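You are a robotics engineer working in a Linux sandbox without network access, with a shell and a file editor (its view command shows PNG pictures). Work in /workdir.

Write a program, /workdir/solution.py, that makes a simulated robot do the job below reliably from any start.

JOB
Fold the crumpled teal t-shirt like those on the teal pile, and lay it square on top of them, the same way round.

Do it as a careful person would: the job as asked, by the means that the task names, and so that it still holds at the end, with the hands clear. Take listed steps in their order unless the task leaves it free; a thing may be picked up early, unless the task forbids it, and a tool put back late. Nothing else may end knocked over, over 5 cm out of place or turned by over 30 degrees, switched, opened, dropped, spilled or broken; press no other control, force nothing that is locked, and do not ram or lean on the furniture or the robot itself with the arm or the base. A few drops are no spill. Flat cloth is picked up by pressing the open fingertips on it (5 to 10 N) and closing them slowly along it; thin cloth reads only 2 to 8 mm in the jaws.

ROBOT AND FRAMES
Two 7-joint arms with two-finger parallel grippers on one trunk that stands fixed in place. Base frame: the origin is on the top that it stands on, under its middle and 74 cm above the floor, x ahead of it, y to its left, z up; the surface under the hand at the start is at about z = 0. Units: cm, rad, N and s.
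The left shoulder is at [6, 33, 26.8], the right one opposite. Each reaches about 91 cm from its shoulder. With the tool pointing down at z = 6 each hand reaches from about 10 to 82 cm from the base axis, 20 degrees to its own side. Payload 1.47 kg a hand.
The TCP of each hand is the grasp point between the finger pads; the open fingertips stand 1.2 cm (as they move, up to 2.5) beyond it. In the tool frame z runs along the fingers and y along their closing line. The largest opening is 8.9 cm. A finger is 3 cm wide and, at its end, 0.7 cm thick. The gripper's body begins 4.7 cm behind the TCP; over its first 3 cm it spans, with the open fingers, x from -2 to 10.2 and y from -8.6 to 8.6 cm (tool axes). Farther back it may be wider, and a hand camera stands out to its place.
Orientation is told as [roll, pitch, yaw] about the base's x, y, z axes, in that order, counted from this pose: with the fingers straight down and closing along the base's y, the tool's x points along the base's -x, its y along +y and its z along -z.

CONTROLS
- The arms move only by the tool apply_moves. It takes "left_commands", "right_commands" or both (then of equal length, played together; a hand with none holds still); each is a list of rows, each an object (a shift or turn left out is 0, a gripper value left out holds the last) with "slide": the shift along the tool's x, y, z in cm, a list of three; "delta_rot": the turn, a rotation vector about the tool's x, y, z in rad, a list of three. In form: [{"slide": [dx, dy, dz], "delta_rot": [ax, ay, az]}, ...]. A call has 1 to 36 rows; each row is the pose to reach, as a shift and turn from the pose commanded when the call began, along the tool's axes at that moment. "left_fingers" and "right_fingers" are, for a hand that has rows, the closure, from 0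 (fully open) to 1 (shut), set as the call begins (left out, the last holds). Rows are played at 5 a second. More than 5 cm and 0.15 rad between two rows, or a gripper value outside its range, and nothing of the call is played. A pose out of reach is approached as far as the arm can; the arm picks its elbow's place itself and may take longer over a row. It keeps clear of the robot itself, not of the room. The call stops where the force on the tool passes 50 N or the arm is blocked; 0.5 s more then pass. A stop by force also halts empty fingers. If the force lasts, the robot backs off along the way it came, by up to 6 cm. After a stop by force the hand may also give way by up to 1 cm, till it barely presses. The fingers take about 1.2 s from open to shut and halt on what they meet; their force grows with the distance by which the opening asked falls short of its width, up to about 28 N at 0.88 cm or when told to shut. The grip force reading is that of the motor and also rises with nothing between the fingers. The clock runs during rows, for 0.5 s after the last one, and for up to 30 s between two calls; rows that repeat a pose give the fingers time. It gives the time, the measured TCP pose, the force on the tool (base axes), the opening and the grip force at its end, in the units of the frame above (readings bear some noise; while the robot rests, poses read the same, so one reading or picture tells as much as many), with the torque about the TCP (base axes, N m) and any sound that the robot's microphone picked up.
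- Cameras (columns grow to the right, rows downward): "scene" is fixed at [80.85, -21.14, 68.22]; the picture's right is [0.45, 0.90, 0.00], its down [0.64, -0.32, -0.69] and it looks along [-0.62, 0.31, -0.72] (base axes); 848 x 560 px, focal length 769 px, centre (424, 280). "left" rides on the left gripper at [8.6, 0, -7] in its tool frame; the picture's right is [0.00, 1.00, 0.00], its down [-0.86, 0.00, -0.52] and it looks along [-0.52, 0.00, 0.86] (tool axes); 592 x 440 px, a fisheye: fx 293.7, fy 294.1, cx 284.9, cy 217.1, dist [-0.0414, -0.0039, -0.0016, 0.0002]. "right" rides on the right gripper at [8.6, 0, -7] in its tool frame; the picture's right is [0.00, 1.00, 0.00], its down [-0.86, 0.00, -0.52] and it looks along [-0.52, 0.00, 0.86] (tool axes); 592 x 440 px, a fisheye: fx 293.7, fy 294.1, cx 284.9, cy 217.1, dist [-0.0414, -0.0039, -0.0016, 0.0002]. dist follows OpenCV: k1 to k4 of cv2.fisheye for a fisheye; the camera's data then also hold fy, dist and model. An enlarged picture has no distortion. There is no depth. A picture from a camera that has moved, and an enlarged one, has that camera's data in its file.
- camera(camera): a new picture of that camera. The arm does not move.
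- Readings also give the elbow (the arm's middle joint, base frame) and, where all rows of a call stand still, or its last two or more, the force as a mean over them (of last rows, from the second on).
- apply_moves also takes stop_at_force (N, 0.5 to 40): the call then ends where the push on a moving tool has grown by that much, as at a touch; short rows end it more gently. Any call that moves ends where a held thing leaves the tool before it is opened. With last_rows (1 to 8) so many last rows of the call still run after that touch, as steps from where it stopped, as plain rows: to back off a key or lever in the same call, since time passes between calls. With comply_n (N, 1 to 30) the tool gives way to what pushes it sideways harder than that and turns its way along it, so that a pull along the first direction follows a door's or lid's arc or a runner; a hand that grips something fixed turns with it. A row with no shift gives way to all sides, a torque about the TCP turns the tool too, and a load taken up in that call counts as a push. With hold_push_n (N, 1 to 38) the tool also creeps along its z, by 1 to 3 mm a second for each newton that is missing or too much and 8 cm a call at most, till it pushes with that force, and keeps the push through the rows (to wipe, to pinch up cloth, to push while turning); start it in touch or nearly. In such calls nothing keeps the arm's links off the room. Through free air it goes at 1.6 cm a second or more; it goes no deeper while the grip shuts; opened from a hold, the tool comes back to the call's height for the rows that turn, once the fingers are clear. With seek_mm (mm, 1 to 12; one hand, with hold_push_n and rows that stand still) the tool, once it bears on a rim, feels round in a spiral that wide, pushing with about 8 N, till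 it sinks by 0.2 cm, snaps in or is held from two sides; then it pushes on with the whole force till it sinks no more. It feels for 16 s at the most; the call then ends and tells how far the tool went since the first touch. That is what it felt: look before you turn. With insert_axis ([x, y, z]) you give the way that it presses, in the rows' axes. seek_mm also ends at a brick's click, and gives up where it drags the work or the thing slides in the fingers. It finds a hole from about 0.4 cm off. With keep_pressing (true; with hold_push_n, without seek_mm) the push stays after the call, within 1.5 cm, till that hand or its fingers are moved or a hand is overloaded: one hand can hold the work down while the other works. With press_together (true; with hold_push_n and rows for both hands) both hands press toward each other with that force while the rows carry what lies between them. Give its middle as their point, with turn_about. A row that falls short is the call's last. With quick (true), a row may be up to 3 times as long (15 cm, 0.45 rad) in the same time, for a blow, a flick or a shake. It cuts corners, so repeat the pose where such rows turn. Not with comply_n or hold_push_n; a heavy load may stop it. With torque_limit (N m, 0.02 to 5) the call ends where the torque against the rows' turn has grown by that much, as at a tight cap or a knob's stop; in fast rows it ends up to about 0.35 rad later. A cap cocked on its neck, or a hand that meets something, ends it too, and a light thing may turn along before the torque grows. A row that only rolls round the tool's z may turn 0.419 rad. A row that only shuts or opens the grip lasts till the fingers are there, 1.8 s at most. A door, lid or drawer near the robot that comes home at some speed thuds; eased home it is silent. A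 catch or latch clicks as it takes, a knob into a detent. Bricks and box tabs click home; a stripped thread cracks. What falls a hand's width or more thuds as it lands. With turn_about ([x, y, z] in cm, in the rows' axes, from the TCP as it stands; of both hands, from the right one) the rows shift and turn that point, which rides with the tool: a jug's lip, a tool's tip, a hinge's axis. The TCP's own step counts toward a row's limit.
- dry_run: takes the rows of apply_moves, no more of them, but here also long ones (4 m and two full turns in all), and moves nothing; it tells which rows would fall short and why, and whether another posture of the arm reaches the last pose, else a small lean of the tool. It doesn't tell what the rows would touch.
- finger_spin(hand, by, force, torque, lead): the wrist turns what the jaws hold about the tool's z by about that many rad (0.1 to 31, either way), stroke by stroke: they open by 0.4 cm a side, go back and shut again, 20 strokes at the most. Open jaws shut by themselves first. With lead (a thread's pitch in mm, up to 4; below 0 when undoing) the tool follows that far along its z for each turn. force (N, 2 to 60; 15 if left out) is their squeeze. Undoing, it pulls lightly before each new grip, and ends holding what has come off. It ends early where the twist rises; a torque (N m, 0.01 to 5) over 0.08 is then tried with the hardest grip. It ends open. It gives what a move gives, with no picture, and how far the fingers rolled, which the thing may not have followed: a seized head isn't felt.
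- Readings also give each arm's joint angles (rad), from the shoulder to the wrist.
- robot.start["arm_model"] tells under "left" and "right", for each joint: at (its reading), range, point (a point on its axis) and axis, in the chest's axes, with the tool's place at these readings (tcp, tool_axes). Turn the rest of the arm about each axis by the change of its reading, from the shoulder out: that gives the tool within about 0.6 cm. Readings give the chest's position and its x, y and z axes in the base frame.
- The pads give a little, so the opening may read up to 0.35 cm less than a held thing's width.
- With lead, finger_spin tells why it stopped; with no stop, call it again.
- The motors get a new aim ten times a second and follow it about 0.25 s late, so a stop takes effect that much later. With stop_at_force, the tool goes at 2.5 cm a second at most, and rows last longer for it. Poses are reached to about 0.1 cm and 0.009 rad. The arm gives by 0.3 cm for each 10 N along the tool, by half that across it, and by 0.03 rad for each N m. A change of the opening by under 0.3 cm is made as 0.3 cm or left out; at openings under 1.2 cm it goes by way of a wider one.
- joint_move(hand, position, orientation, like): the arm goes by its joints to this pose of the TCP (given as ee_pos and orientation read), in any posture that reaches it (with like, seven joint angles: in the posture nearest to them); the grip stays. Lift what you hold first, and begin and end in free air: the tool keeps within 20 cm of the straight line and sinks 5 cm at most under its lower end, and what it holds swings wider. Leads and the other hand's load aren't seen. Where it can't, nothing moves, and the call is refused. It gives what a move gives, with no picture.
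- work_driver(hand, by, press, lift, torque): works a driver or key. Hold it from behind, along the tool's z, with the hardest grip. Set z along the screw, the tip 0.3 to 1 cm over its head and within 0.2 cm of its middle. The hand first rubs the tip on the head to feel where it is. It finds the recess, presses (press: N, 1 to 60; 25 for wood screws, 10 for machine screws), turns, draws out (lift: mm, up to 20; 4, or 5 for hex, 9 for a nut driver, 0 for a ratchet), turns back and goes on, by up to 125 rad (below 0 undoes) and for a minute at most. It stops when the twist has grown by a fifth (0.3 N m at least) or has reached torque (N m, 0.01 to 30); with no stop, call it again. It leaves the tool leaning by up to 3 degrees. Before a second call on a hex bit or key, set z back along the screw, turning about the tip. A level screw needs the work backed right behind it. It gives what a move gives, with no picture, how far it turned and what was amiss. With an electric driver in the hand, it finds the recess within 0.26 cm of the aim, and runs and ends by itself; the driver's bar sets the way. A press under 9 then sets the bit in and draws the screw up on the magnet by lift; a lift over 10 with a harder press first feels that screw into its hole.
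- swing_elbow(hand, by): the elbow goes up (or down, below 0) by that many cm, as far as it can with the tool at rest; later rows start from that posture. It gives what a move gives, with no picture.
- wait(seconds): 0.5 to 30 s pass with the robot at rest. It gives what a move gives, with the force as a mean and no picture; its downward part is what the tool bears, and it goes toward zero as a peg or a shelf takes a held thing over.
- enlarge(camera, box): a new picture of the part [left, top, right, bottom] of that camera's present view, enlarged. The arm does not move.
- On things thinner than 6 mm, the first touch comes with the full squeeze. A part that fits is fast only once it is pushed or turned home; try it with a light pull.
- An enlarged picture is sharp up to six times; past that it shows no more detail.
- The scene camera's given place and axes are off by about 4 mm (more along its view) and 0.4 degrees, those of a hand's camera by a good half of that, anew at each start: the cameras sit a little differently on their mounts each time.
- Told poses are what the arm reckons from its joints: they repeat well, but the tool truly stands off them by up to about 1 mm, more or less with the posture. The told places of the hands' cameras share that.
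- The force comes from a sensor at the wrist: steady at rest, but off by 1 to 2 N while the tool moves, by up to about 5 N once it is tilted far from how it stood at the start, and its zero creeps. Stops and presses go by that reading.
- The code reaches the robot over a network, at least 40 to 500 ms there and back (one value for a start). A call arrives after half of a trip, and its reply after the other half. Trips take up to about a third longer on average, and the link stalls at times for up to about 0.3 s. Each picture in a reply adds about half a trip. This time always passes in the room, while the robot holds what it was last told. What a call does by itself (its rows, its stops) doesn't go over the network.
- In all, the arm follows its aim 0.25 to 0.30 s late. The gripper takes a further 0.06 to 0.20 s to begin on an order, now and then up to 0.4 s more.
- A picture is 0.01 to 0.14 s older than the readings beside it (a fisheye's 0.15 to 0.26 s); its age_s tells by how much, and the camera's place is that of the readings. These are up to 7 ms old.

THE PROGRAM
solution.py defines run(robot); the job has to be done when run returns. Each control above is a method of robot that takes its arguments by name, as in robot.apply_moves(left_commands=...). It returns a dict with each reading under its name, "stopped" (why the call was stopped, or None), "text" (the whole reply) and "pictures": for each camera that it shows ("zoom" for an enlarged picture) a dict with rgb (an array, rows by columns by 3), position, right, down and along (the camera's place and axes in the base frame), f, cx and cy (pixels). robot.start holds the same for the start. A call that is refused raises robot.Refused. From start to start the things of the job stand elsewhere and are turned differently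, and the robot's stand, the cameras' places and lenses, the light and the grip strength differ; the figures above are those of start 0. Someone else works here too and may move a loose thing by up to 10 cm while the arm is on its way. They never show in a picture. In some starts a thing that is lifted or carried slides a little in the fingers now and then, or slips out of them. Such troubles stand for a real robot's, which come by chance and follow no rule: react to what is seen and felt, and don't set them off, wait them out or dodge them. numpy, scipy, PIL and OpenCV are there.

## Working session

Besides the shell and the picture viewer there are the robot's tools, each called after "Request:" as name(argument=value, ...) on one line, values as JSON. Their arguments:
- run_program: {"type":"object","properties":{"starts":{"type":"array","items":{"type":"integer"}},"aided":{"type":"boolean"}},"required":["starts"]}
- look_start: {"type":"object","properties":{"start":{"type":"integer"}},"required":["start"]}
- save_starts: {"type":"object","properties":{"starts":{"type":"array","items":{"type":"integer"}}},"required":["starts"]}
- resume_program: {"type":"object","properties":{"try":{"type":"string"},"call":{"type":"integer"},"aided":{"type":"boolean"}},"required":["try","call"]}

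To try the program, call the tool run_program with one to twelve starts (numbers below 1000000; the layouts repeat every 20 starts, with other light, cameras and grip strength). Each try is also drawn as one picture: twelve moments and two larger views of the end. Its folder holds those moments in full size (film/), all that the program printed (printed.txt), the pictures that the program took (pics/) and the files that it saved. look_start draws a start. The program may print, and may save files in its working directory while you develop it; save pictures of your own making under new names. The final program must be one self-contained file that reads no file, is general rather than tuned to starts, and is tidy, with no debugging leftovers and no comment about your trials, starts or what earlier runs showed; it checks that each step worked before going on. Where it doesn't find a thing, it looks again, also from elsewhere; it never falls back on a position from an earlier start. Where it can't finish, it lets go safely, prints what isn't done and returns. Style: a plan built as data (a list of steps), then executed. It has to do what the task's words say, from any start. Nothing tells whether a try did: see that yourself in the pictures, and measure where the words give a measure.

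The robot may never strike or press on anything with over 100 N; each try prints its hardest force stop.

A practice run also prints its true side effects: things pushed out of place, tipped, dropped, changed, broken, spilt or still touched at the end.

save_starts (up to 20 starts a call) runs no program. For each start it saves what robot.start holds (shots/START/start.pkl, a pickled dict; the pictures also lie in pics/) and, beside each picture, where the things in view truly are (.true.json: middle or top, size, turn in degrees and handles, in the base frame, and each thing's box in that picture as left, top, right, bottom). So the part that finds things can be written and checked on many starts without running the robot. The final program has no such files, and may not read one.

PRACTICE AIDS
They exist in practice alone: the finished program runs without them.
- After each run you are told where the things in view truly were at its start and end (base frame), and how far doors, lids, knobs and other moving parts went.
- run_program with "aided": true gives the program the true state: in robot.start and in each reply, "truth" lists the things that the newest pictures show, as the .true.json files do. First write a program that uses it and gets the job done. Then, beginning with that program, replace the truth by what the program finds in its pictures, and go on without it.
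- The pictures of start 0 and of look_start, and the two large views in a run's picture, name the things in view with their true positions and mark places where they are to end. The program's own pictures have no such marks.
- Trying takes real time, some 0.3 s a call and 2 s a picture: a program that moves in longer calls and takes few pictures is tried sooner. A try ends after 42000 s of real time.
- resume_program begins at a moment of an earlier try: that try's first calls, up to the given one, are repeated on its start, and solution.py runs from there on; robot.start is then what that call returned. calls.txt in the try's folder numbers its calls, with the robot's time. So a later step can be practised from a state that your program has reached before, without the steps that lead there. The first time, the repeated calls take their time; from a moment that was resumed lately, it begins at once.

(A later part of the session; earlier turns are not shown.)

View /workdir/w/m_scene.jpg

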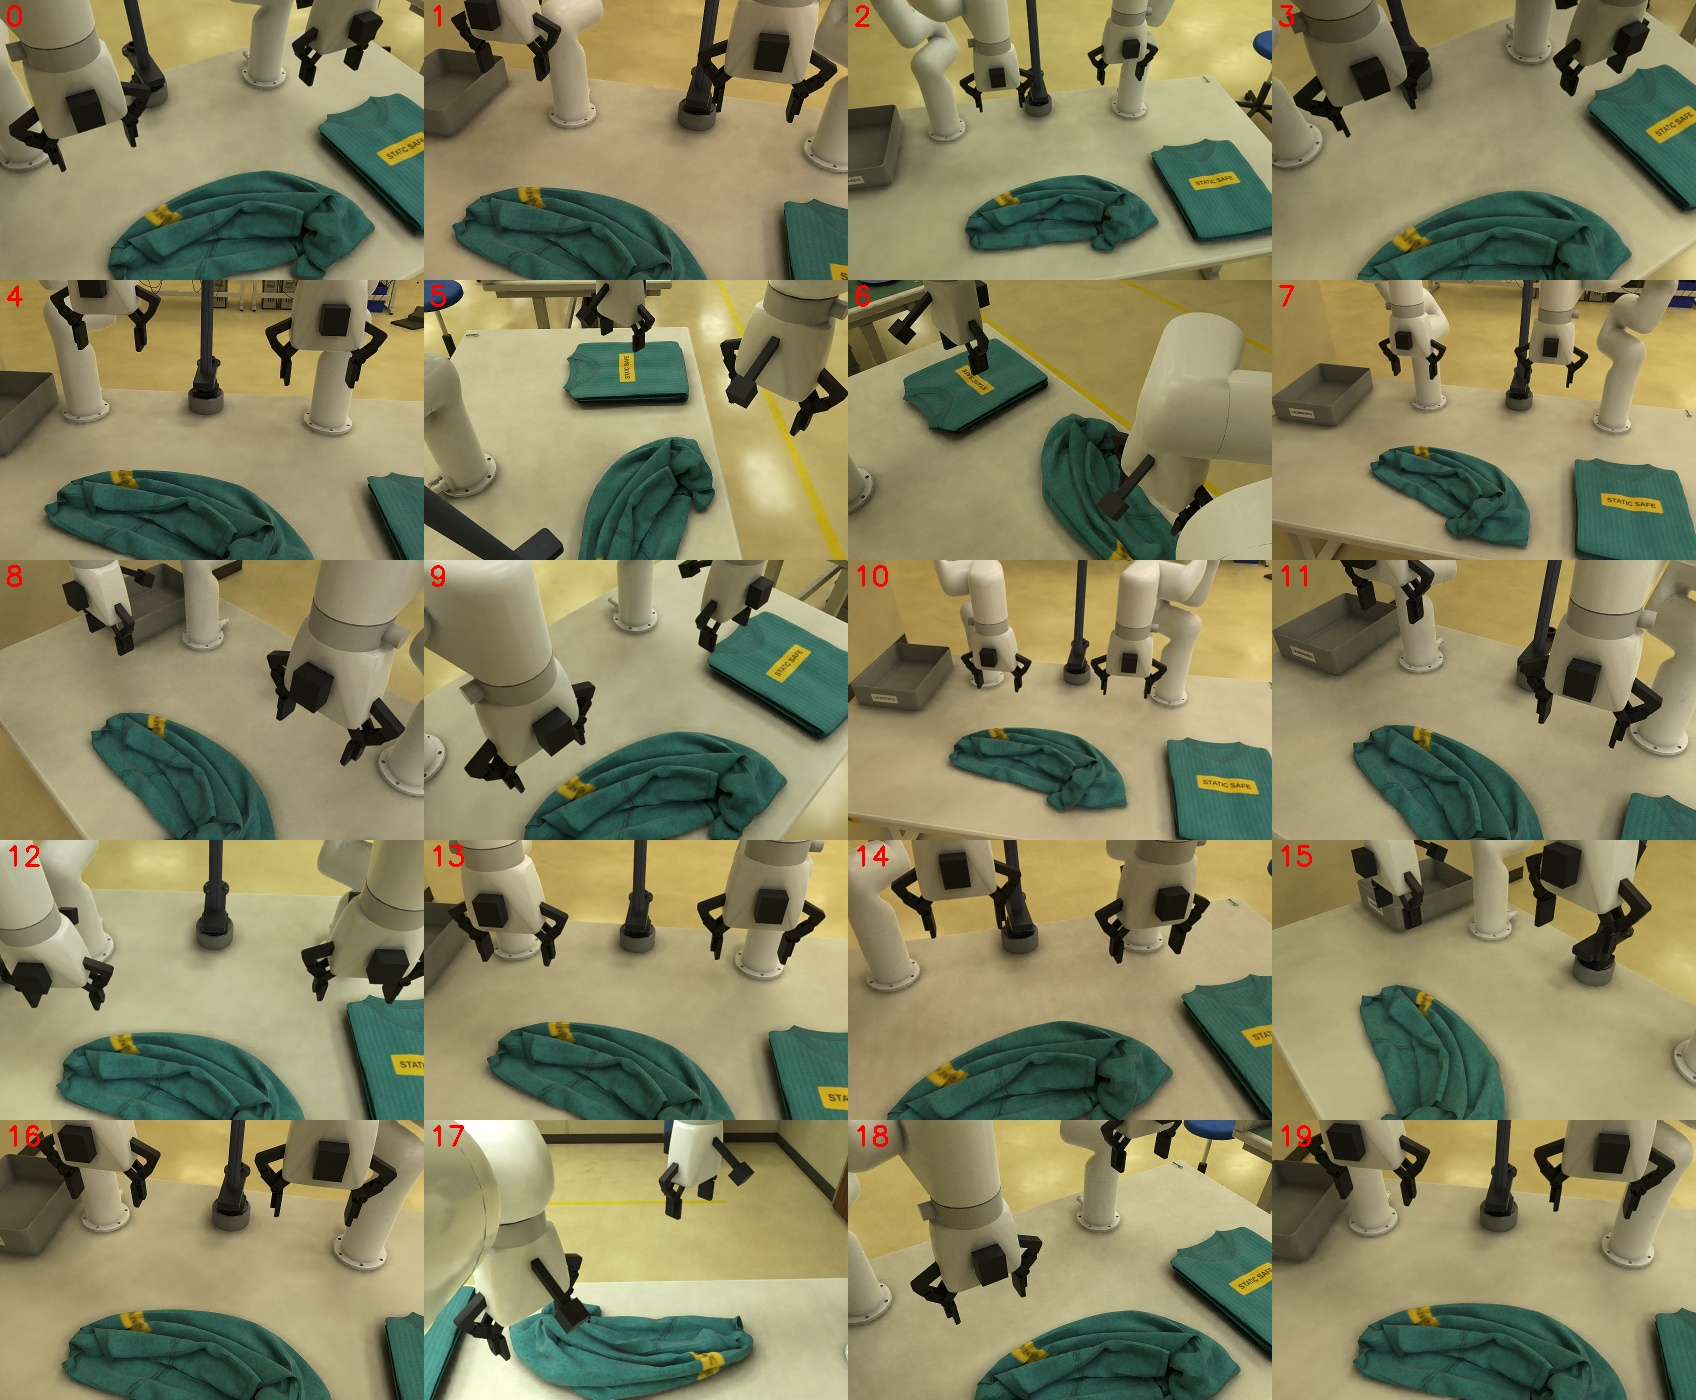

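View /workdir/w/m_left.jpg

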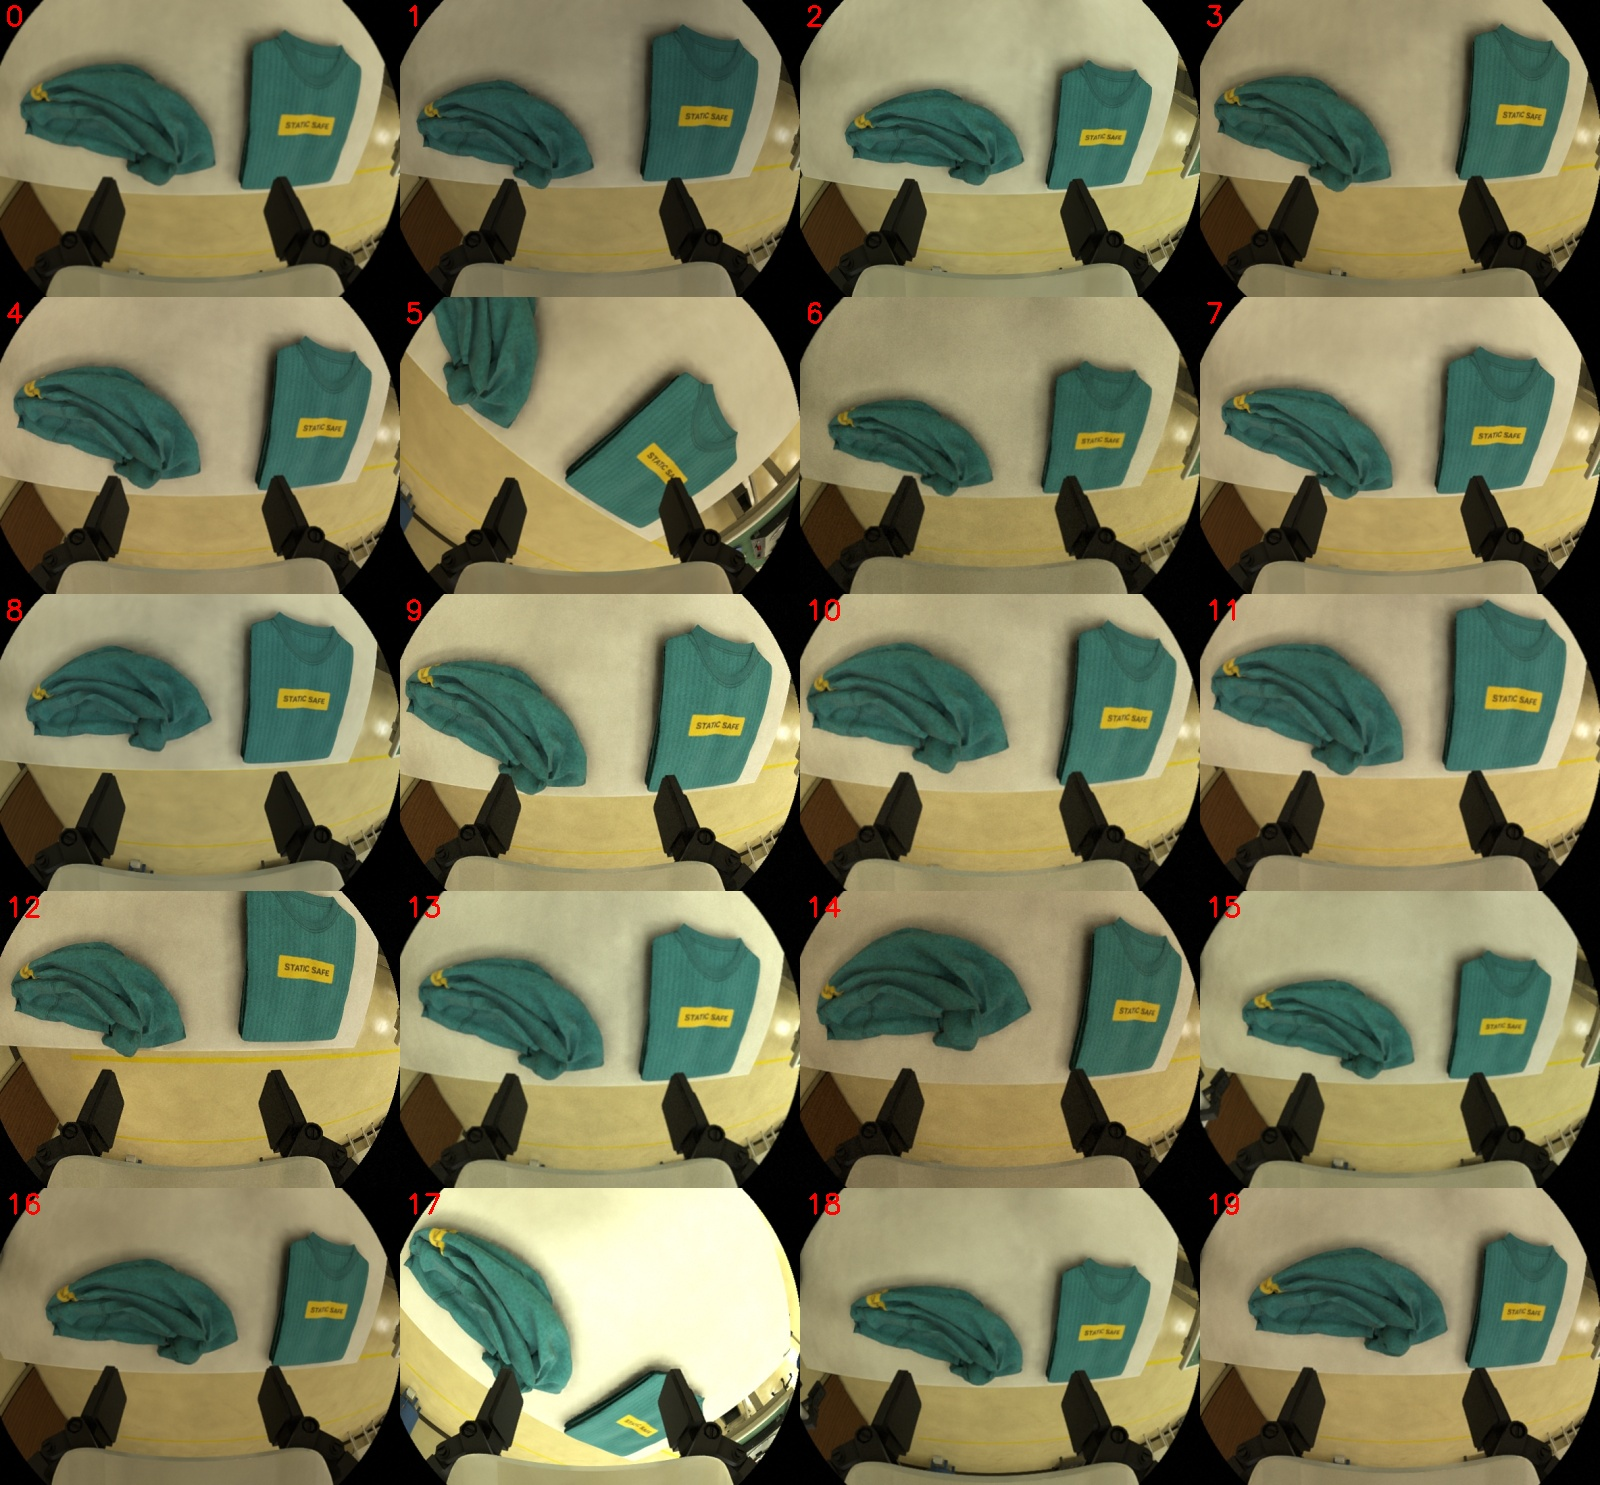

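View /workdir/w/m_right.jpg

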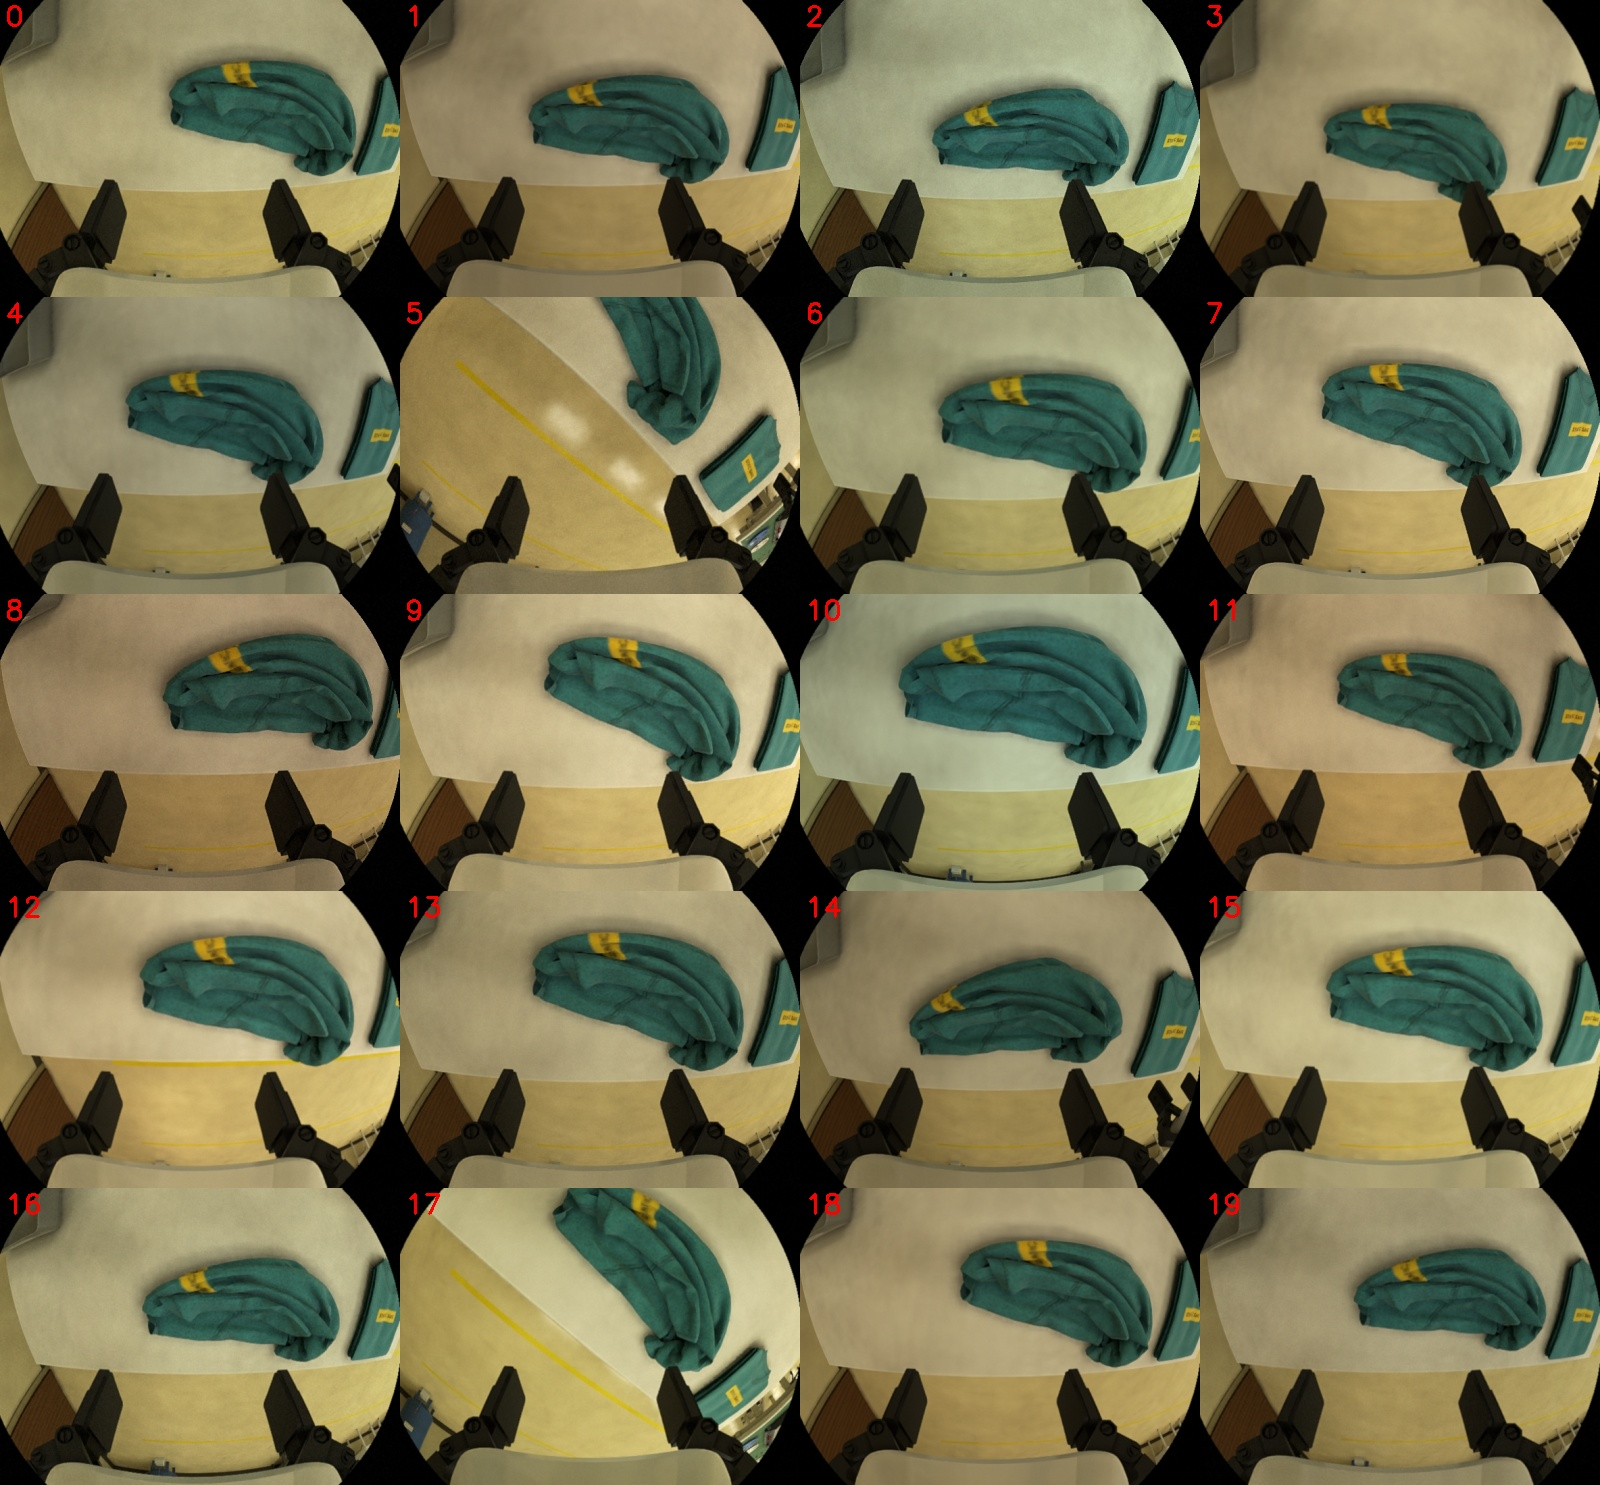

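```bash
cd /workdir; cat > w/lib0.py <<'EOF'
import time
import numpy as np, cv2
from scipy.spatial.transform import Rotation as Rot, Slerp
R0 = np.diag([-1., 1., -1.])
HANDS = ("left", "right")
def rpy(r=0., p=0., y=0.):
    return Rot.from_euler("xyz", [r, p, y]).as_matrix() @ R0
class Bot:
    def __init__(s, robot):
        s.r = robot; s.last = robot.start; s.t0 = time.time()
    def pos(s, h): return np.array(s.last[h + "_ee_pos"], float)
    def rot(s, h): return rpy(*s.last[h + "_orientation"])
    def log(s, tag):
        l = s.last
        print(f"[{time.time()-s.t0:6.0f}s t={l['t']:.1f}] {tag} stop={l.get('stopped')} pics={list(l.get('pictures',{}))}", " | ".join(
            f"{h[0]} {l[h+'_ee_pos']} {l[h+'_orientation']} F{l[h+'_ft_force']} w{l[h+'_gripper_width']} g{l[h+'_grip_force']}" for h in HANDS), flush=True)
    def rows(s, h, poses):
        p0, r0 = s.pos(h), s.rot(h)
        return [{"slide": (r0.T @ (p - p0)).tolist(), "delta_rot": Rot.from_matrix(r0.T @ r).as_rotvec().tolist()} for p, r in poses]
    def play(s, tracks, fingers=None, tag="", **kw):
        a = {h + "_commands": s.rows(h, t) for h, t in tracks.items()}
        for h, f in (fingers or {}).items(): a[h + "_fingers"] = f
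        s.last = s.r.apply_moves(**a, **kw); s.log(tag); return s.last
    def track(s, ways, step=4.5, turn=0.14, hold=0):
        """ways: hand -> list of (pos, rot or None); equal length."""
        cur = {h: (s.pos(h), s.rot(h)) for h in ways}; out = {h: [] for h in ways}
        for i in range(len(next(iter(ways.values())))):
            nxt = {h: (np.array(w[i][0], float), cur[h][1] if w[i][1] is None else w[i][1]) for h, w in ways.items()}
            n = max(1, *[int(np.ceil(max(np.linalg.norm(nxt[h][0] - cur[h][0]) / step, Rot.from_matrix(cur[h][1].T @ nxt[h][1]).magnitude() / turn))) for h in ways])
            for h in ways:
                rv = Rot.from_matrix(cur[h][1].T @ nxt[h][1]).as_rotvec()
                for k in range(1, n + 1):
                    out[h].append((cur[h][0] + (nxt[h][0] - cur[h][0]) * k / n, cur[h][1] @ Rot.from_rotvec(rv * k / n).as_matrix()))
            cur = nxt
        for h in ways: out[h] += [out[h][-1]] * hold
        return out
    def go(s, ways, fingers=None, step=4.5, turn=0.14, hold=0, tag="go", **kw):
        tr = s.track(ways, step, turn, hold); n = len(next(iter(tr.values())))
        for i in range(0, n, 36):
            s.play({h: t[i:i + 36] for h, t in tr.items()}, fingers if i == 0 else None, tag, **kw)
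            if s.last["stopped"]: break
        return s.last
    def cam(s, c):
        t = time.time(); r = s.r.camera(camera=c); print("camera", c, round(time.time() - t, 1), flush=True); return r["pictures"][c]
    def zoom(s, c, box):
        return s.r.enlarge(camera=c, box=box)["pictures"]["zoom"]
EOF
cat > w/e.py <<'EOF'
def run(robot):
    import os
    print(os.getcwd(), os.listdir('.'))
    b = Bot(robot)
    print(robot.start.get("truth"))
    b.go({"left": [([42, 30, 50], rpy(0, 0.545, 0))], "right": [([42, -15, 50], rpy(0, 0.545, 0))]})
    print(b.last["text"])
    for c in ("left", "right", "scene"): b.cam(c)
    p = b.zoom("right", [200, 100, 500, 330]); print({k: (v.shape if k == "rgb" else v) for k, v in p.items()})
    p = b.zoom("left", [240, 100, 500, 330]); print({k: (v.shape if k == "rgb" else v) for k, v in p.items()})
    r = robot.wait(seconds=5); b.last = r; b.log("wait")
    b.go({"left": [([42, 30, 65], rpy(0, 0.545, 0))], "right": [([42, -15, 65], rpy(0, 0.545, 0))]})
    for c in ("left", "right"): b.cam(c)
EOF
cat w/lib0.py w/e.py > solution.py
```

```text
(no output)
```

Request:
run_program(starts=[0], aided=true)

```text
start 0: the program ran to its end; ended at 10 s after 10 calls; force stops 0; side effects: none; picture: runs/003_start0/film.png
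truly, at the start (base frame, cm): teal t-shirt middle [47.2, 4.0, 2.0], its own corners (two of the hem, then the upper outer ends) [[60.3, 6.1, 0.2], [56.1, 9.0, 0.2], [55.6, 5.8, 0.5], [50.9, 10.1, 6.8]], the middle of its top edge [44.0, -20.5, 0.8], 26% lying open; folded teal t-shirt middle [47.0, 45.0, 2.9], turned 91.0 degrees; folded teal t-shirt middle [46.4, 45.7, 0.9], turned 89.0 degrees
truly, at the end (base frame, cm): teal t-shirt middle [47.2, 4.0, 2.0], its own corners (two of the hem, then the upper outer ends) [[60.3, 6.1, 0.2], [56.1, 9.0, 0.2], [55.6, 5.8, 0.5], [50.9, 10.1, 6.8]], the middle of its top edge [44.0, -20.5, 0.8], 26% lying open
, 0.2], [55.6, 5.8, 0.5], [50.9, 10.1, 6.8]], 'lies_open': 0.26, 'neck': [44.0, -20.5, 0.8]}, {'name': 'folded teal t-shirt', 'centre': [47.0, 45.0, 2.9], 'size': [28.6, 37.2, 2.0], 'yaw': 91.0, 'tilt': 0, 'foot_top_z': [2.0, 3.9]}, {'name': 'folded teal t-shirt', 'centre': [46.4, 45.7, 0.9], 'size': [28.6, 37.2, 2.0], 'yaw': 89.0, 'tilt': 0, 'foot_top_z': [-0.4, 2.2]}]
[     2s t=2.1] go stop=None pics=[] l [41.96, 29.98, 50.08] [-0.002, 0.541, -0.002] F[-0.1, -0.6, 0.1] w8.88 g0.0 | r [42.03, -15.25, 48.87] [-0.002, 0.513, -0.002] F[0.1, -0.1, -0.1] w8.88 g0.0
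t: 2.1
left_ee_pos: [41.96, 29.98, 50.08]
left_orientation: [-0.002, 0.541, -0.002]
left_ft_force: [-0.1, -0.6, 0.1]
left_torque: [0.07, -0.01, -0.06]
left_gripper_width: 8.88
left_grip_force: 0.0
left_joint angles: [0.073, 0.386, -0.035, 0.689, 0.065, 2.609, -3.06]
left_elbow: [21.81, 32.01, 52.01]
right_ee_pos: [42.03, -15.25, 48.87]
right_orientation: [-0.002, 0.513, -0.002]
right_ft_force: [0.1, -0.1, -0.1]
right_torque: [0.03, 0.02, -0.01]
right_gripper_width: 8.88
right_grip_force: 0.0
right_joint angles: [0.565, 0.641, -0.944, 0.403, 0.834, 2.716, -2.834]
right_elbow: [25.2, -25.9, 48.4]
right hand out of reach, approached as far as the arm can: row 6 (row 6: the arm is stretched; short by 1.2 cm and 0.035 rad)
left joints allow a turn about the tool's z of: [0.0, -6.283]
right joints allow a turn about the tool's z of: [5.585, 0.0]
chest position: [-0.01, 0.01, 26.8]
chest axes: [[1.0, 0.0, 0.0], [0.0, 1.0, 0.0], [0.0, 0.0, 1.0]]
camera left 0.9
camera right 0.8
camera scene 0.6
{'position': array([ 38.14, -15.24,  59.21]), 'right': array([5.e-04, 1.e+00, 9.e-04]), 'down': array([ 9.996e-01, -5.000e-04,  2.750e-02]), 'along': array([ 2.750e-02,  9.000e-04, -9.996e-01]), 'f': 440.3, 'cx': 140.2, 'cy': 301.0, 'age_s': 0.161, 'rgb': (592, 592, 3)}
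{'position': array([38.46, 29.91, 60.43]), 'right': array([-0.0011,  1.    ,  0.0014]), 'down': array([ 1.    ,  0.0011, -0.0023]), 'along': array([-0.0023,  0.0014, -1.    ]), 'f': 497.6, 'cx': 81.5, 'cy': 301.7, 'age_s': 0.227, 'rgb': (592, 592, 3)}
[     9s t=8.6] wait stop=None pics=[] l [41.96, 30.0, 50.01] [0.0, 0.546, 0.0] F[0.0, -0.1, -0.1] w8.88 g0.0 | r [42.02, -15.25, 48.85] [0.0, 0.516, -0.002] F[-0.1, 0.1, 0.0] w8.88 g0.0
[    10s t=9.5] go stop=None pics=[] l [42.01, 29.98, 50.69] [0.0, 0.546, 0.0] F[-0.2, 0.2, 0.2] w8.88 g0.0 | r [42.01, -15.25, 48.92] [0.0, 0.515, -0.002] F[-0.2, -0.1, 0.0] w8.88 g0.1
camera left 0.8
camera right 0.8
```

```bash
cd /workdir; ls -R runs/003_start0; cat runs/003_start0/calls.txt; head -c 400 runs/003_start0/printed.txt
```

```text
runs/003_start0:
calls.txt
film
film.png
pics
printed.txt
solution.py

runs/003_start0/film:
00_0s.png
01_0s.png
02_3s.png
03_3s.png
04_3s.png
05_3s.png
06_9s.png
07_9s.png
08_9s.png
09_9s.png
10_10s.png
11_10s.png

runs/003_start0/pics:
000_left.json
000_left.png
000_right.json
000_right.png
000_scene.json
000_scene.png
002_left.json
002_left.png
003_right.json
003_right.png
004_scene.json
004_scene.png
005_zoom.json
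005_zoom.png
006_zoom.json
006_zoom.png
010_left.json
010_left.png
011_right.json
011_right.png
1 2.1 s apply_moves
2 2.2 s camera
3 2.4 s camera
4 2.6 s camera
5 2.8 s enlarge
6 3.0 s enlarge
7 8.6 s wait
8 9.5 s apply_moves
9 9.7 s camera
10 9.8 s camera
/workdir/runs/003_start0 ['.link', 'solution.py', 'printed.txt', 'pics']
[{'name': 'teal t-shirt', 'centre': [47.2, 4.0, 2.0], 'corners': [[39.0, -19.0, 2.1], [48.1, -24.1, 0.8], [59.2, 25.9, 0.7], [51.1, 24.6, 1.9]], 'top_z': 8.9, 'own_corners': [[60.3, 6.1, 0.2], [56.1, 9.0, 0.2], [55.6, 5.8, 0.5], [50.9, 10.1, 6.8]], 'lies_open': 0.26, 'neck': [44.0, -20.5, 0.8]}, {'name': 'folded teal t-shirt'
```

View /workdir/runs/003_start0/film.png

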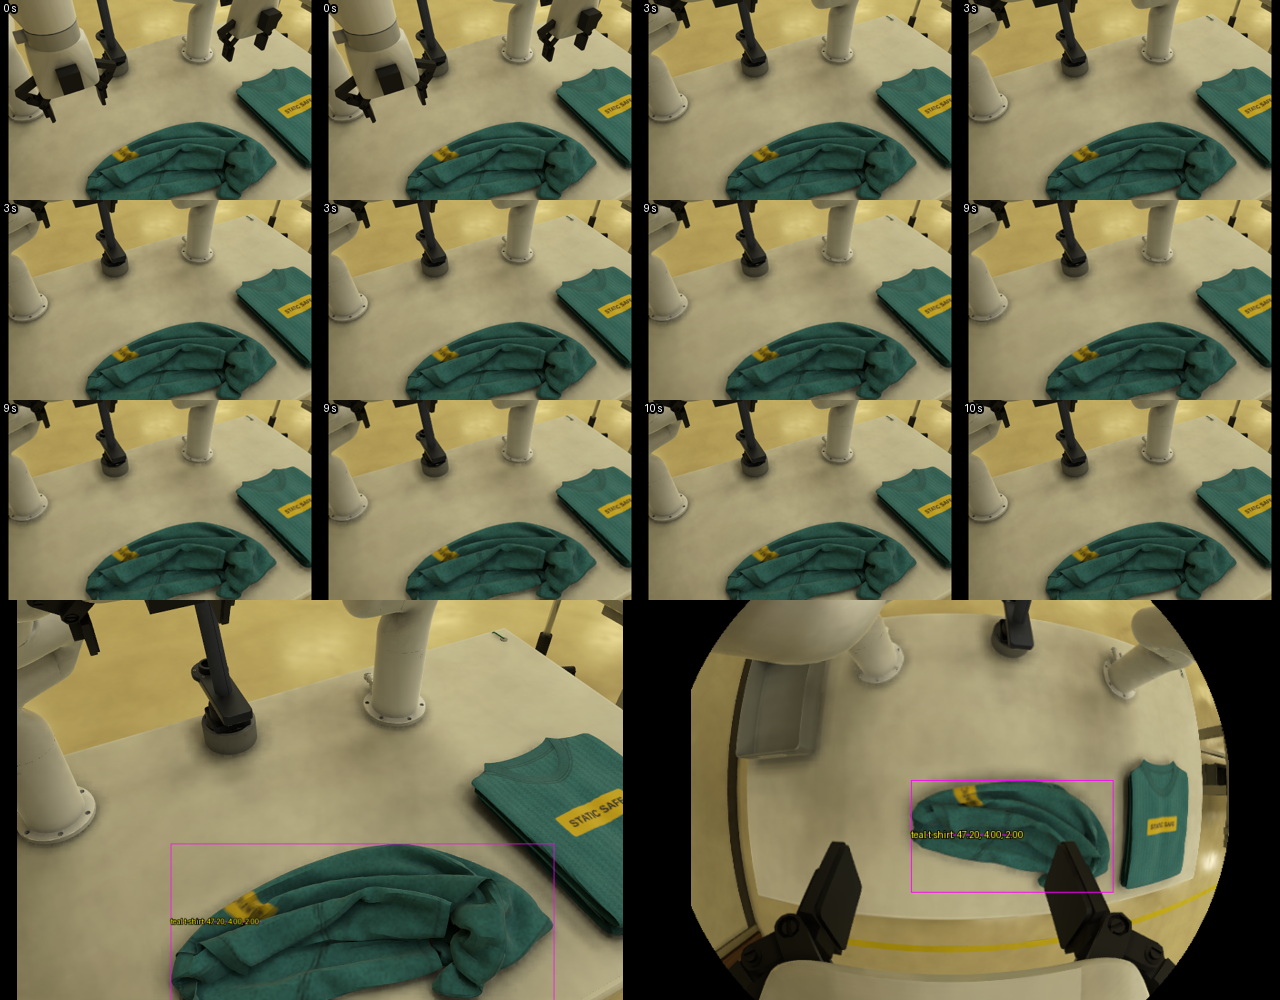

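```bash
cd /workdir; cat > w/vis.py <<'EOF'
import json, numpy as np, cv2
def load(path):
    p = json.load(open(path.replace('.png', '.json'))); p['rgb'] = cv2.imread(path)[..., ::-1].copy()
    for k in ('position', 'right', 'down', 'along'): p[k] = np.array(p[k], float)
    return p
def project(p, P):
    d = np.asarray(P, float) - p['position']
    x, y, z = d @ p['right'], d @ p['down'], d @ p['along']
    if p.get('model') == 'fisheye':
        r = np.hypot(x, y) + 1e-9; th = np.arctan2(r, z); k = p['dist']
        t = th * (1 + k[0]*th**2 + k[1]*th**4 + k[2]*th**6 + k[3]*th**8)
        u = p['cx'] + p['f'] * t * x / r; v = p['cy'] + p['fy'] * t * y / r
        bad = th > 1.25
    else:
        bad = z < 1; z = np.maximum(z, 1); u = p['cx'] + p['f'] * x / z; v = p['cy'] + p.get('fy', p['f']) * y / z
    return np.where(bad, -1e4, u), np.where(bad, -1e4, v)
def ortho(p, z=0., xr=(-20, 85), yr=(-85, 85), s=6):
    """rows = x (robot at the top), columns = y"""
    X, Y = np.meshgrid(np.arange(xr[0], xr[1], 1/s), np.arange(yr[0], yr[1], 1/s), indexing='ij')
    u, v = project(p, np.stack([X, Y, np.full_like(X, z)], -1))
    return cv2.remap(p['rgb'], u.astype('f4'), v.astype('f4'), cv2.INTER_CUBIC)
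def grid(im, xr, yr, s, step=10):
    im = im.copy()
    for x in range(int(np.ceil(xr[0]/step))*step, int(xr[1]), step):
        for y in range(int(np.ceil(yr[0]/step))*step, int(yr[1]), step):
            cv2.drawMarker(im, (int((y-yr[0])*s), int((x-xr[0])*s)), (255, 0, 0), 0, 6)
        cv2.putText(im, str(x), (2, int((x-xr[0])*s)+4), 0, 0.45, (255, 0, 255), 1)
    for y in range(int(np.ceil(yr[0]/step))*step, int(yr[1]), step):
        cv2.putText(im, str(y), (int((y-yr[0])*s)-10, 12), 0, 0.45, (255, 0, 255), 1)
    return im
def save(path, im): cv2.imwrite(path, np.ascontiguousarray(im[..., ::-1]))
EOF
cd w; python3 -c "
from vis import *
xr=(-20,85);yr=(-90,90)
ims=[grid(ortho(load('../runs/003_start0/pics/'+n),0,xr,yr,6),xr,yr,6) for n in ('003_right.png','002_left.png')]
save('o.jpg',np.vstack(ims))
"
```

```text
(no output)
```

View /workdir/w/o.jpg

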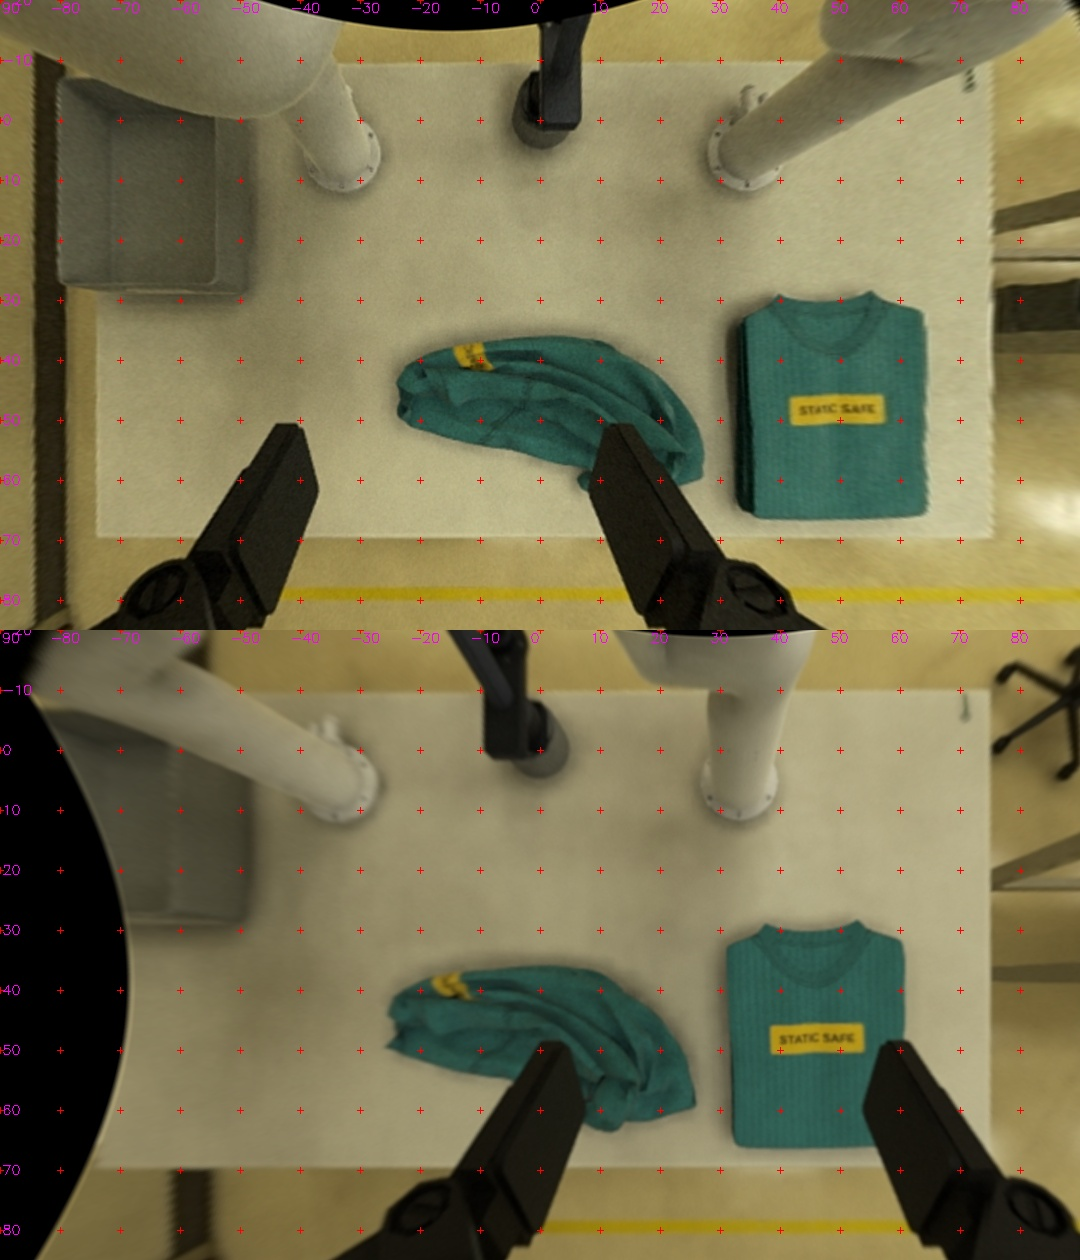

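View /workdir/runs/003_start0/pics/005_zoom.png

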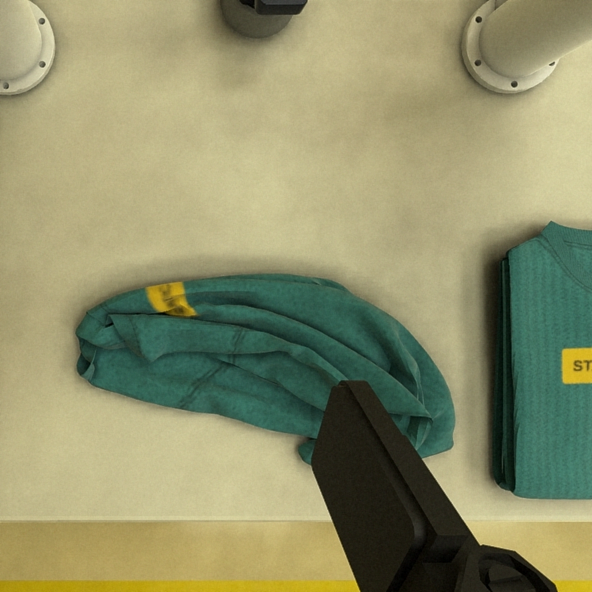

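```bash
cd /workdir; cat > w/e.py <<'EOF'
def run(robot):
    b = Bot(robot)
    b.go({"left": [([50, 18, 28], rpy(0, 0.0, 0))], "right": [([43, -18, 20], rpy(0, 0.0, 0))]}, hold=2)
    for c in ("left", "right"): b.cam(c)
    b.zoom("right", [200, 50, 400, 250]); b.zoom("right", [320, 60, 520, 260]); b.zoom("left", [150, 20, 370, 240])
    b.go({"left": [([48, 45, 28], rpy(0, 0.0, 0))], "right": [([45, -21, 12], rpy(0, 0.0, 0))]}, hold=2)
    b.zoom("left", [140, 0, 430, 290])
    b.go({"right": [([45, -21, 6], rpy(0, 0.0, 0))]})
    b.go({"right": [([45, -21, 0.5], rpy(0, 0.0, 0))]}, step=0.5, stop_at_force=4)
    print(b.last["text"])
    b.cam("right")
    p = b.pos("right")
    b.play({"right": [(p, b.rot("right"))] * 10}, {"right": 1.0}, "close", hold_push_n=5)
    print(b.last["text"])
    b.cam("right")
    b.go({"right": [([45, -21, 30], None)]}, step=3); print(b.last.get("truth"))
    b.cam("scene")
    b.go({"right": [([45, -15, 62], None)], "left": [([40, 45, 35], rpy(-0.6, 0, 0))]}, step=3); print(b.last["text"])
    b.cam("scene"); b.cam("left")
EOF
cat w/lib0.py w/e.py > solution.py
```

```text
(no output)
```

Request:
run_program(starts=[0], aided=true)

```text
start 0: the program ran to its end; ended at 21 s after 18 calls; force stops 0; side effects: shirt is still touched; picture: runs/004_start0/film.png
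truly, at the start (base frame, cm): teal t-shirt middle [47.2, 4.0, 2.0], its own corners (two of the hem, then the upper outer ends) [[60.3, 6.1, 0.2], [56.1, 9.0, 0.2], [55.6, 5.8, 0.5], [50.9, 10.1, 6.8]], the middle of its top edge [44.0, -20.5, 0.8], 26% lying open; folded teal t-shirt middle [47.0, 45.0, 2.9], turned 91.0 degrees; folded teal t-shirt middle [46.4, 45.7, 0.9], turned 89.0 degrees
truly, at the end (base frame, cm): teal t-shirt middle [43.1, -13.9, 27.6], its own corners (two of the hem, then the upper outer ends) [[54.6, -8.9, 0.2], [49.3, -12.4, 0.2], [52.5, -13.5, 27.8], [49.2, -13.8, 25.1]], the middle of its top edge [45.3, -15.9, 56.0], 10% lying open; folded teal t-shirt middle [47.0, 45.0, 2.9], turned 91.0 degrees; folded teal t-shirt middle [46.4, 45.7, 0.9], turned 89.0 degrees
ht_ee_pos: [45.07, -20.91, 3.06]
right_orientation: [0.003, -0.002, 0.004]
right_ft_force: [0.8, 0.4, 3.6]
right_mean force: [0.66, 0.6, 5.03]
right_torque: [0.09, -0.02, -0.03]
right_gripper_width: 0.76
right_grip_force: 18.8
right_joint angles: [2.367, -0.386, -2.122, 2.443, -0.623, 0.576, -2.395]
right_elbow: [18.81, -39.3, 52.91]
right joints allow a turn about the tool's z of: [5.76, -1.047]
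chest position: [-0.01, 0.01, 26.8]
chest axes: [[1.0, 0.0, 0.0001], [0.0, 1.0, 0.0], [-0.0001, 0.0, 1.0]]
camera right 3.6
[   189s t=17.2] go stop=None pics=[] l [48.06, 45.0, 28.02] [0.002, 0.002, 0.0] F[0.0, -0.3, -0.1] w8.88 g0.0 | r [44.79, -21.05, 29.8] [0.002, -0.01, 0.003] F[0.0, 0.4, -0.9] w0.73 g18.5
[{'name': 'teal t-shirt', 'centre': [45.9, -8.6, 8.4], 'corners': [[37.4, -20.4, 27.4], [56.0, -22.0, 3.8], [60.5, 9.7, 1.3], [46.9, 19.5, 0.7]], 'top_z': 31.2, 'own_corners': [[61.7, 5.7, 0.2], [56.0, 4.8, 0.1], [54.4, -22.1, 2.3], [53.7, -13.8, 1.1]], 'lies_open': 0.2, 'neck': [45.0, -20.9, 29.0]}, {'name': 'folded teal t-shirt', 'centre': [47.0, 45.0, 2.9], 'size': [28.6, 37.2, 2.0], 'yaw': 91.0, 'tilt': 0, 'foot_top_z': [2.0, 3.9]}, {'name': 'folded teal t-shirt', 'centre': [46.4, 45.7, 0.9], 'size': [28.6, 37.2, 2.0], 'yaw': 89.0, 'tilt': 0, 'foot_top_z': [-0.4, 2.2]}]
camera scene 1.9
[   228s t=20.2] go stop=None pics=[] l [40.68, 44.99, 34.42] [-0.546, 0.0, -0.002] F[0.1, 0.1, -0.1] w8.88 g0.0 | r [45.19, -15.95, 56.8] [0.003, -0.009, -0.002] F[-0.1, 0.1, -0.9] w0.73 g18.4
t: 20.2
left_ee_pos: [40.68, 44.99, 34.42]
left_orientation: [-0.546, 0.0, -0.002]
left_ft_force: [0.1, 0.1, -0.1]
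left_torque: [-0.01, 0.03, 0.0]
left_gripper_width: 8.88
left_grip_force: 0.0
left_joint angles: [1.108, -1.0, -1.112, 1.934, -0.325, 1.658, -2.981]
left_elbow: [-0.2, 56.12, 44.6]
right_ee_pos: [45.19, -15.95, 56.8]
right_orientation: [0.003, -0.009, -0.002]
right_ft_force: [-0.1, 0.1, -0.9]
right_torque: [-0.01, -0.04, 0.0]
right_gripper_width: 0.73
right_grip_force: 18.4
right_joint angles: [0.716, 0.461, -0.993, 0.387, 0.586, 2.391, -2.909]
right_elbow: [20.62, -26.09, 51.81]
right hand out of reach, approached as far as the arm can: row 10 (row 10: the arm is stretched; short by 2.4 cm and 0.0 rad)
left joints allow a turn about the tool's z of: [1.047, -6.283]
right joints allow a turn about the tool's z of: [5.934, -0.175]
chest position: [-0.01, 0.01, 26.8]
chest axes: [[1.0, 0.0001, 0.0], [-0.0001, 1.0, 0.0], [0.0, 0.0, 1.0]]
camera scene 2.0
camera left 3.1
```

```bash
cd /workdir; grep -E '^\[ |^camera' runs/004_start0/printed.txt | cut -c1-220; ls runs/004_start0/pics/*.png; cat > w/mont.py <<'EOF'
import sys, cv2, numpy as np
def mont(paths, out, cols=3, h=None):
    ims = [cv2.imread(p) if isinstance(p, str) else p for p in paths]
    h = h or min(592, max(i.shape[0] for i in ims))
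    o = []
    for p, i in zip(paths, ims):
        i = cv2.resize(i, (int(i.shape[1]*h/i.shape[0]), h), interpolation=cv2.INTER_AREA)
        if isinstance(p, str): cv2.putText(i, p.split('/')[-1][:-4], (4, 16), 0, 0.55, (0, 0, 255), 2)
        o.append(i)
    rows = [np.hstack(o[k:k+cols]) for k in range(0, len(o), cols)]
    W = max(r.shape[1] for r in rows)
    cv2.imwrite(out, np.vstack([np.pad(r, ((0, 0), (0, W-r.shape[1]), (0, 0))) for r in rows]), [cv2.IMWRITE_JPEG_QUALITY, 88])
if __name__ == '__main__':
    mont(sys.argv[3:], '/workdir/w/o.jpg', int(sys.argv[1]), int(sys.argv[2]))
EOF
python3 w/mont.py 2 592 runs/004_start0/pics/*zoom.png
```

```text
[     1s t=1.6] go stop=None pics=[] l [49.99, 17.98, 27.95] [0.0, 0.0, 0.0] F[-0.1, 0.0, -0.2] w8.88 g0.1 | r [42.96, -18.02, 20.0] [0.0, 0.002, 0.0] F[-0.2, -0.1, 0.0] w8.88 g0.0
camera left 0.9
camera right 0.8
[     7s t=5.0] go stop=None pics=[] l [48.05, 45.03, 28.01] [0.002, 0.002, 0.0] F[-0.1, -0.2, -0.2] w8.88 g0.0 | r [45.04, -21.03, 11.99] [0.0, 0.0, -0.001] F[-0.2, 0.1, 0.1] w8.88 g0.0
[    11s t=6.2] go stop=None pics=[] l [48.06, 45.02, 28.01] [0.002, 0.0, 0.0] F[0.1, -0.2, -0.1] w8.88 g0.0 | r [45.03, -20.98, 6.0] [-0.002, 0.004, 0.0] F[-0.3, 0.1, 0.1] w8.88 g0.2
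[    44s t=9.1] go stop=stopped in row 12 (right hand): the force on the tool changed by as much as was asked; the commanded pose now lies on the row's line, as far along as the tool got pics=[] l [48.06, 45.0, 28.02] [0
camera right 2.4
[   144s t=14.5] close stop=None pics=[] l [48.06, 45.0, 28.02] [0.002, 0.0, 0.0] F[-0.1, -0.2, -0.1] w8.88 g0.1 | r [45.07, -20.91, 3.06] [0.003, -0.002, 0.004] F[0.8, 0.4, 3.6] w0.76 g18.8
camera right 3.6
[   189s t=17.2] go stop=None pics=[] l [48.06, 45.0, 28.02] [0.002, 0.002, 0.0] F[0.0, -0.3, -0.1] w8.88 g0.0 | r [44.79, -21.05, 29.8] [0.002, -0.01, 0.003] F[0.0, 0.4, -0.9] w0.73 g18.5
camera scene 1.9
[   228s t=20.2] go stop=None pics=[] l [40.68, 44.99, 34.42] [-0.546, 0.0, -0.002] F[0.1, 0.1, -0.1] w8.88 g0.0 | r [45.19, -15.95, 56.8] [0.003, -0.009, -0.002] F[-0.1, 0.1, -0.9] w0.73 g18.4
camera scene 2.0
camera left 3.1
runs/004_start0/pics/000_left.png
runs/004_start0/pics/000_right.png
runs/004_start0/pics/000_scene.png
runs/004_start0/pics/002_left.png
runs/004_start0/pics/003_right.png
runs/004_start0/pics/004_zoom.png
runs/004_start0/pics/005_zoom.png
runs/004_start0/pics/006_zoom.png
runs/004_start0/pics/008_zoom.png
runs/004_start0/pics/012_right.png
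runs/004_start0/pics/015_right.png
runs/004_start0/pics/017_scene.png
runs/004_start0/pics/019_scene.png
runs/004_start0/pics/020_left.png
```

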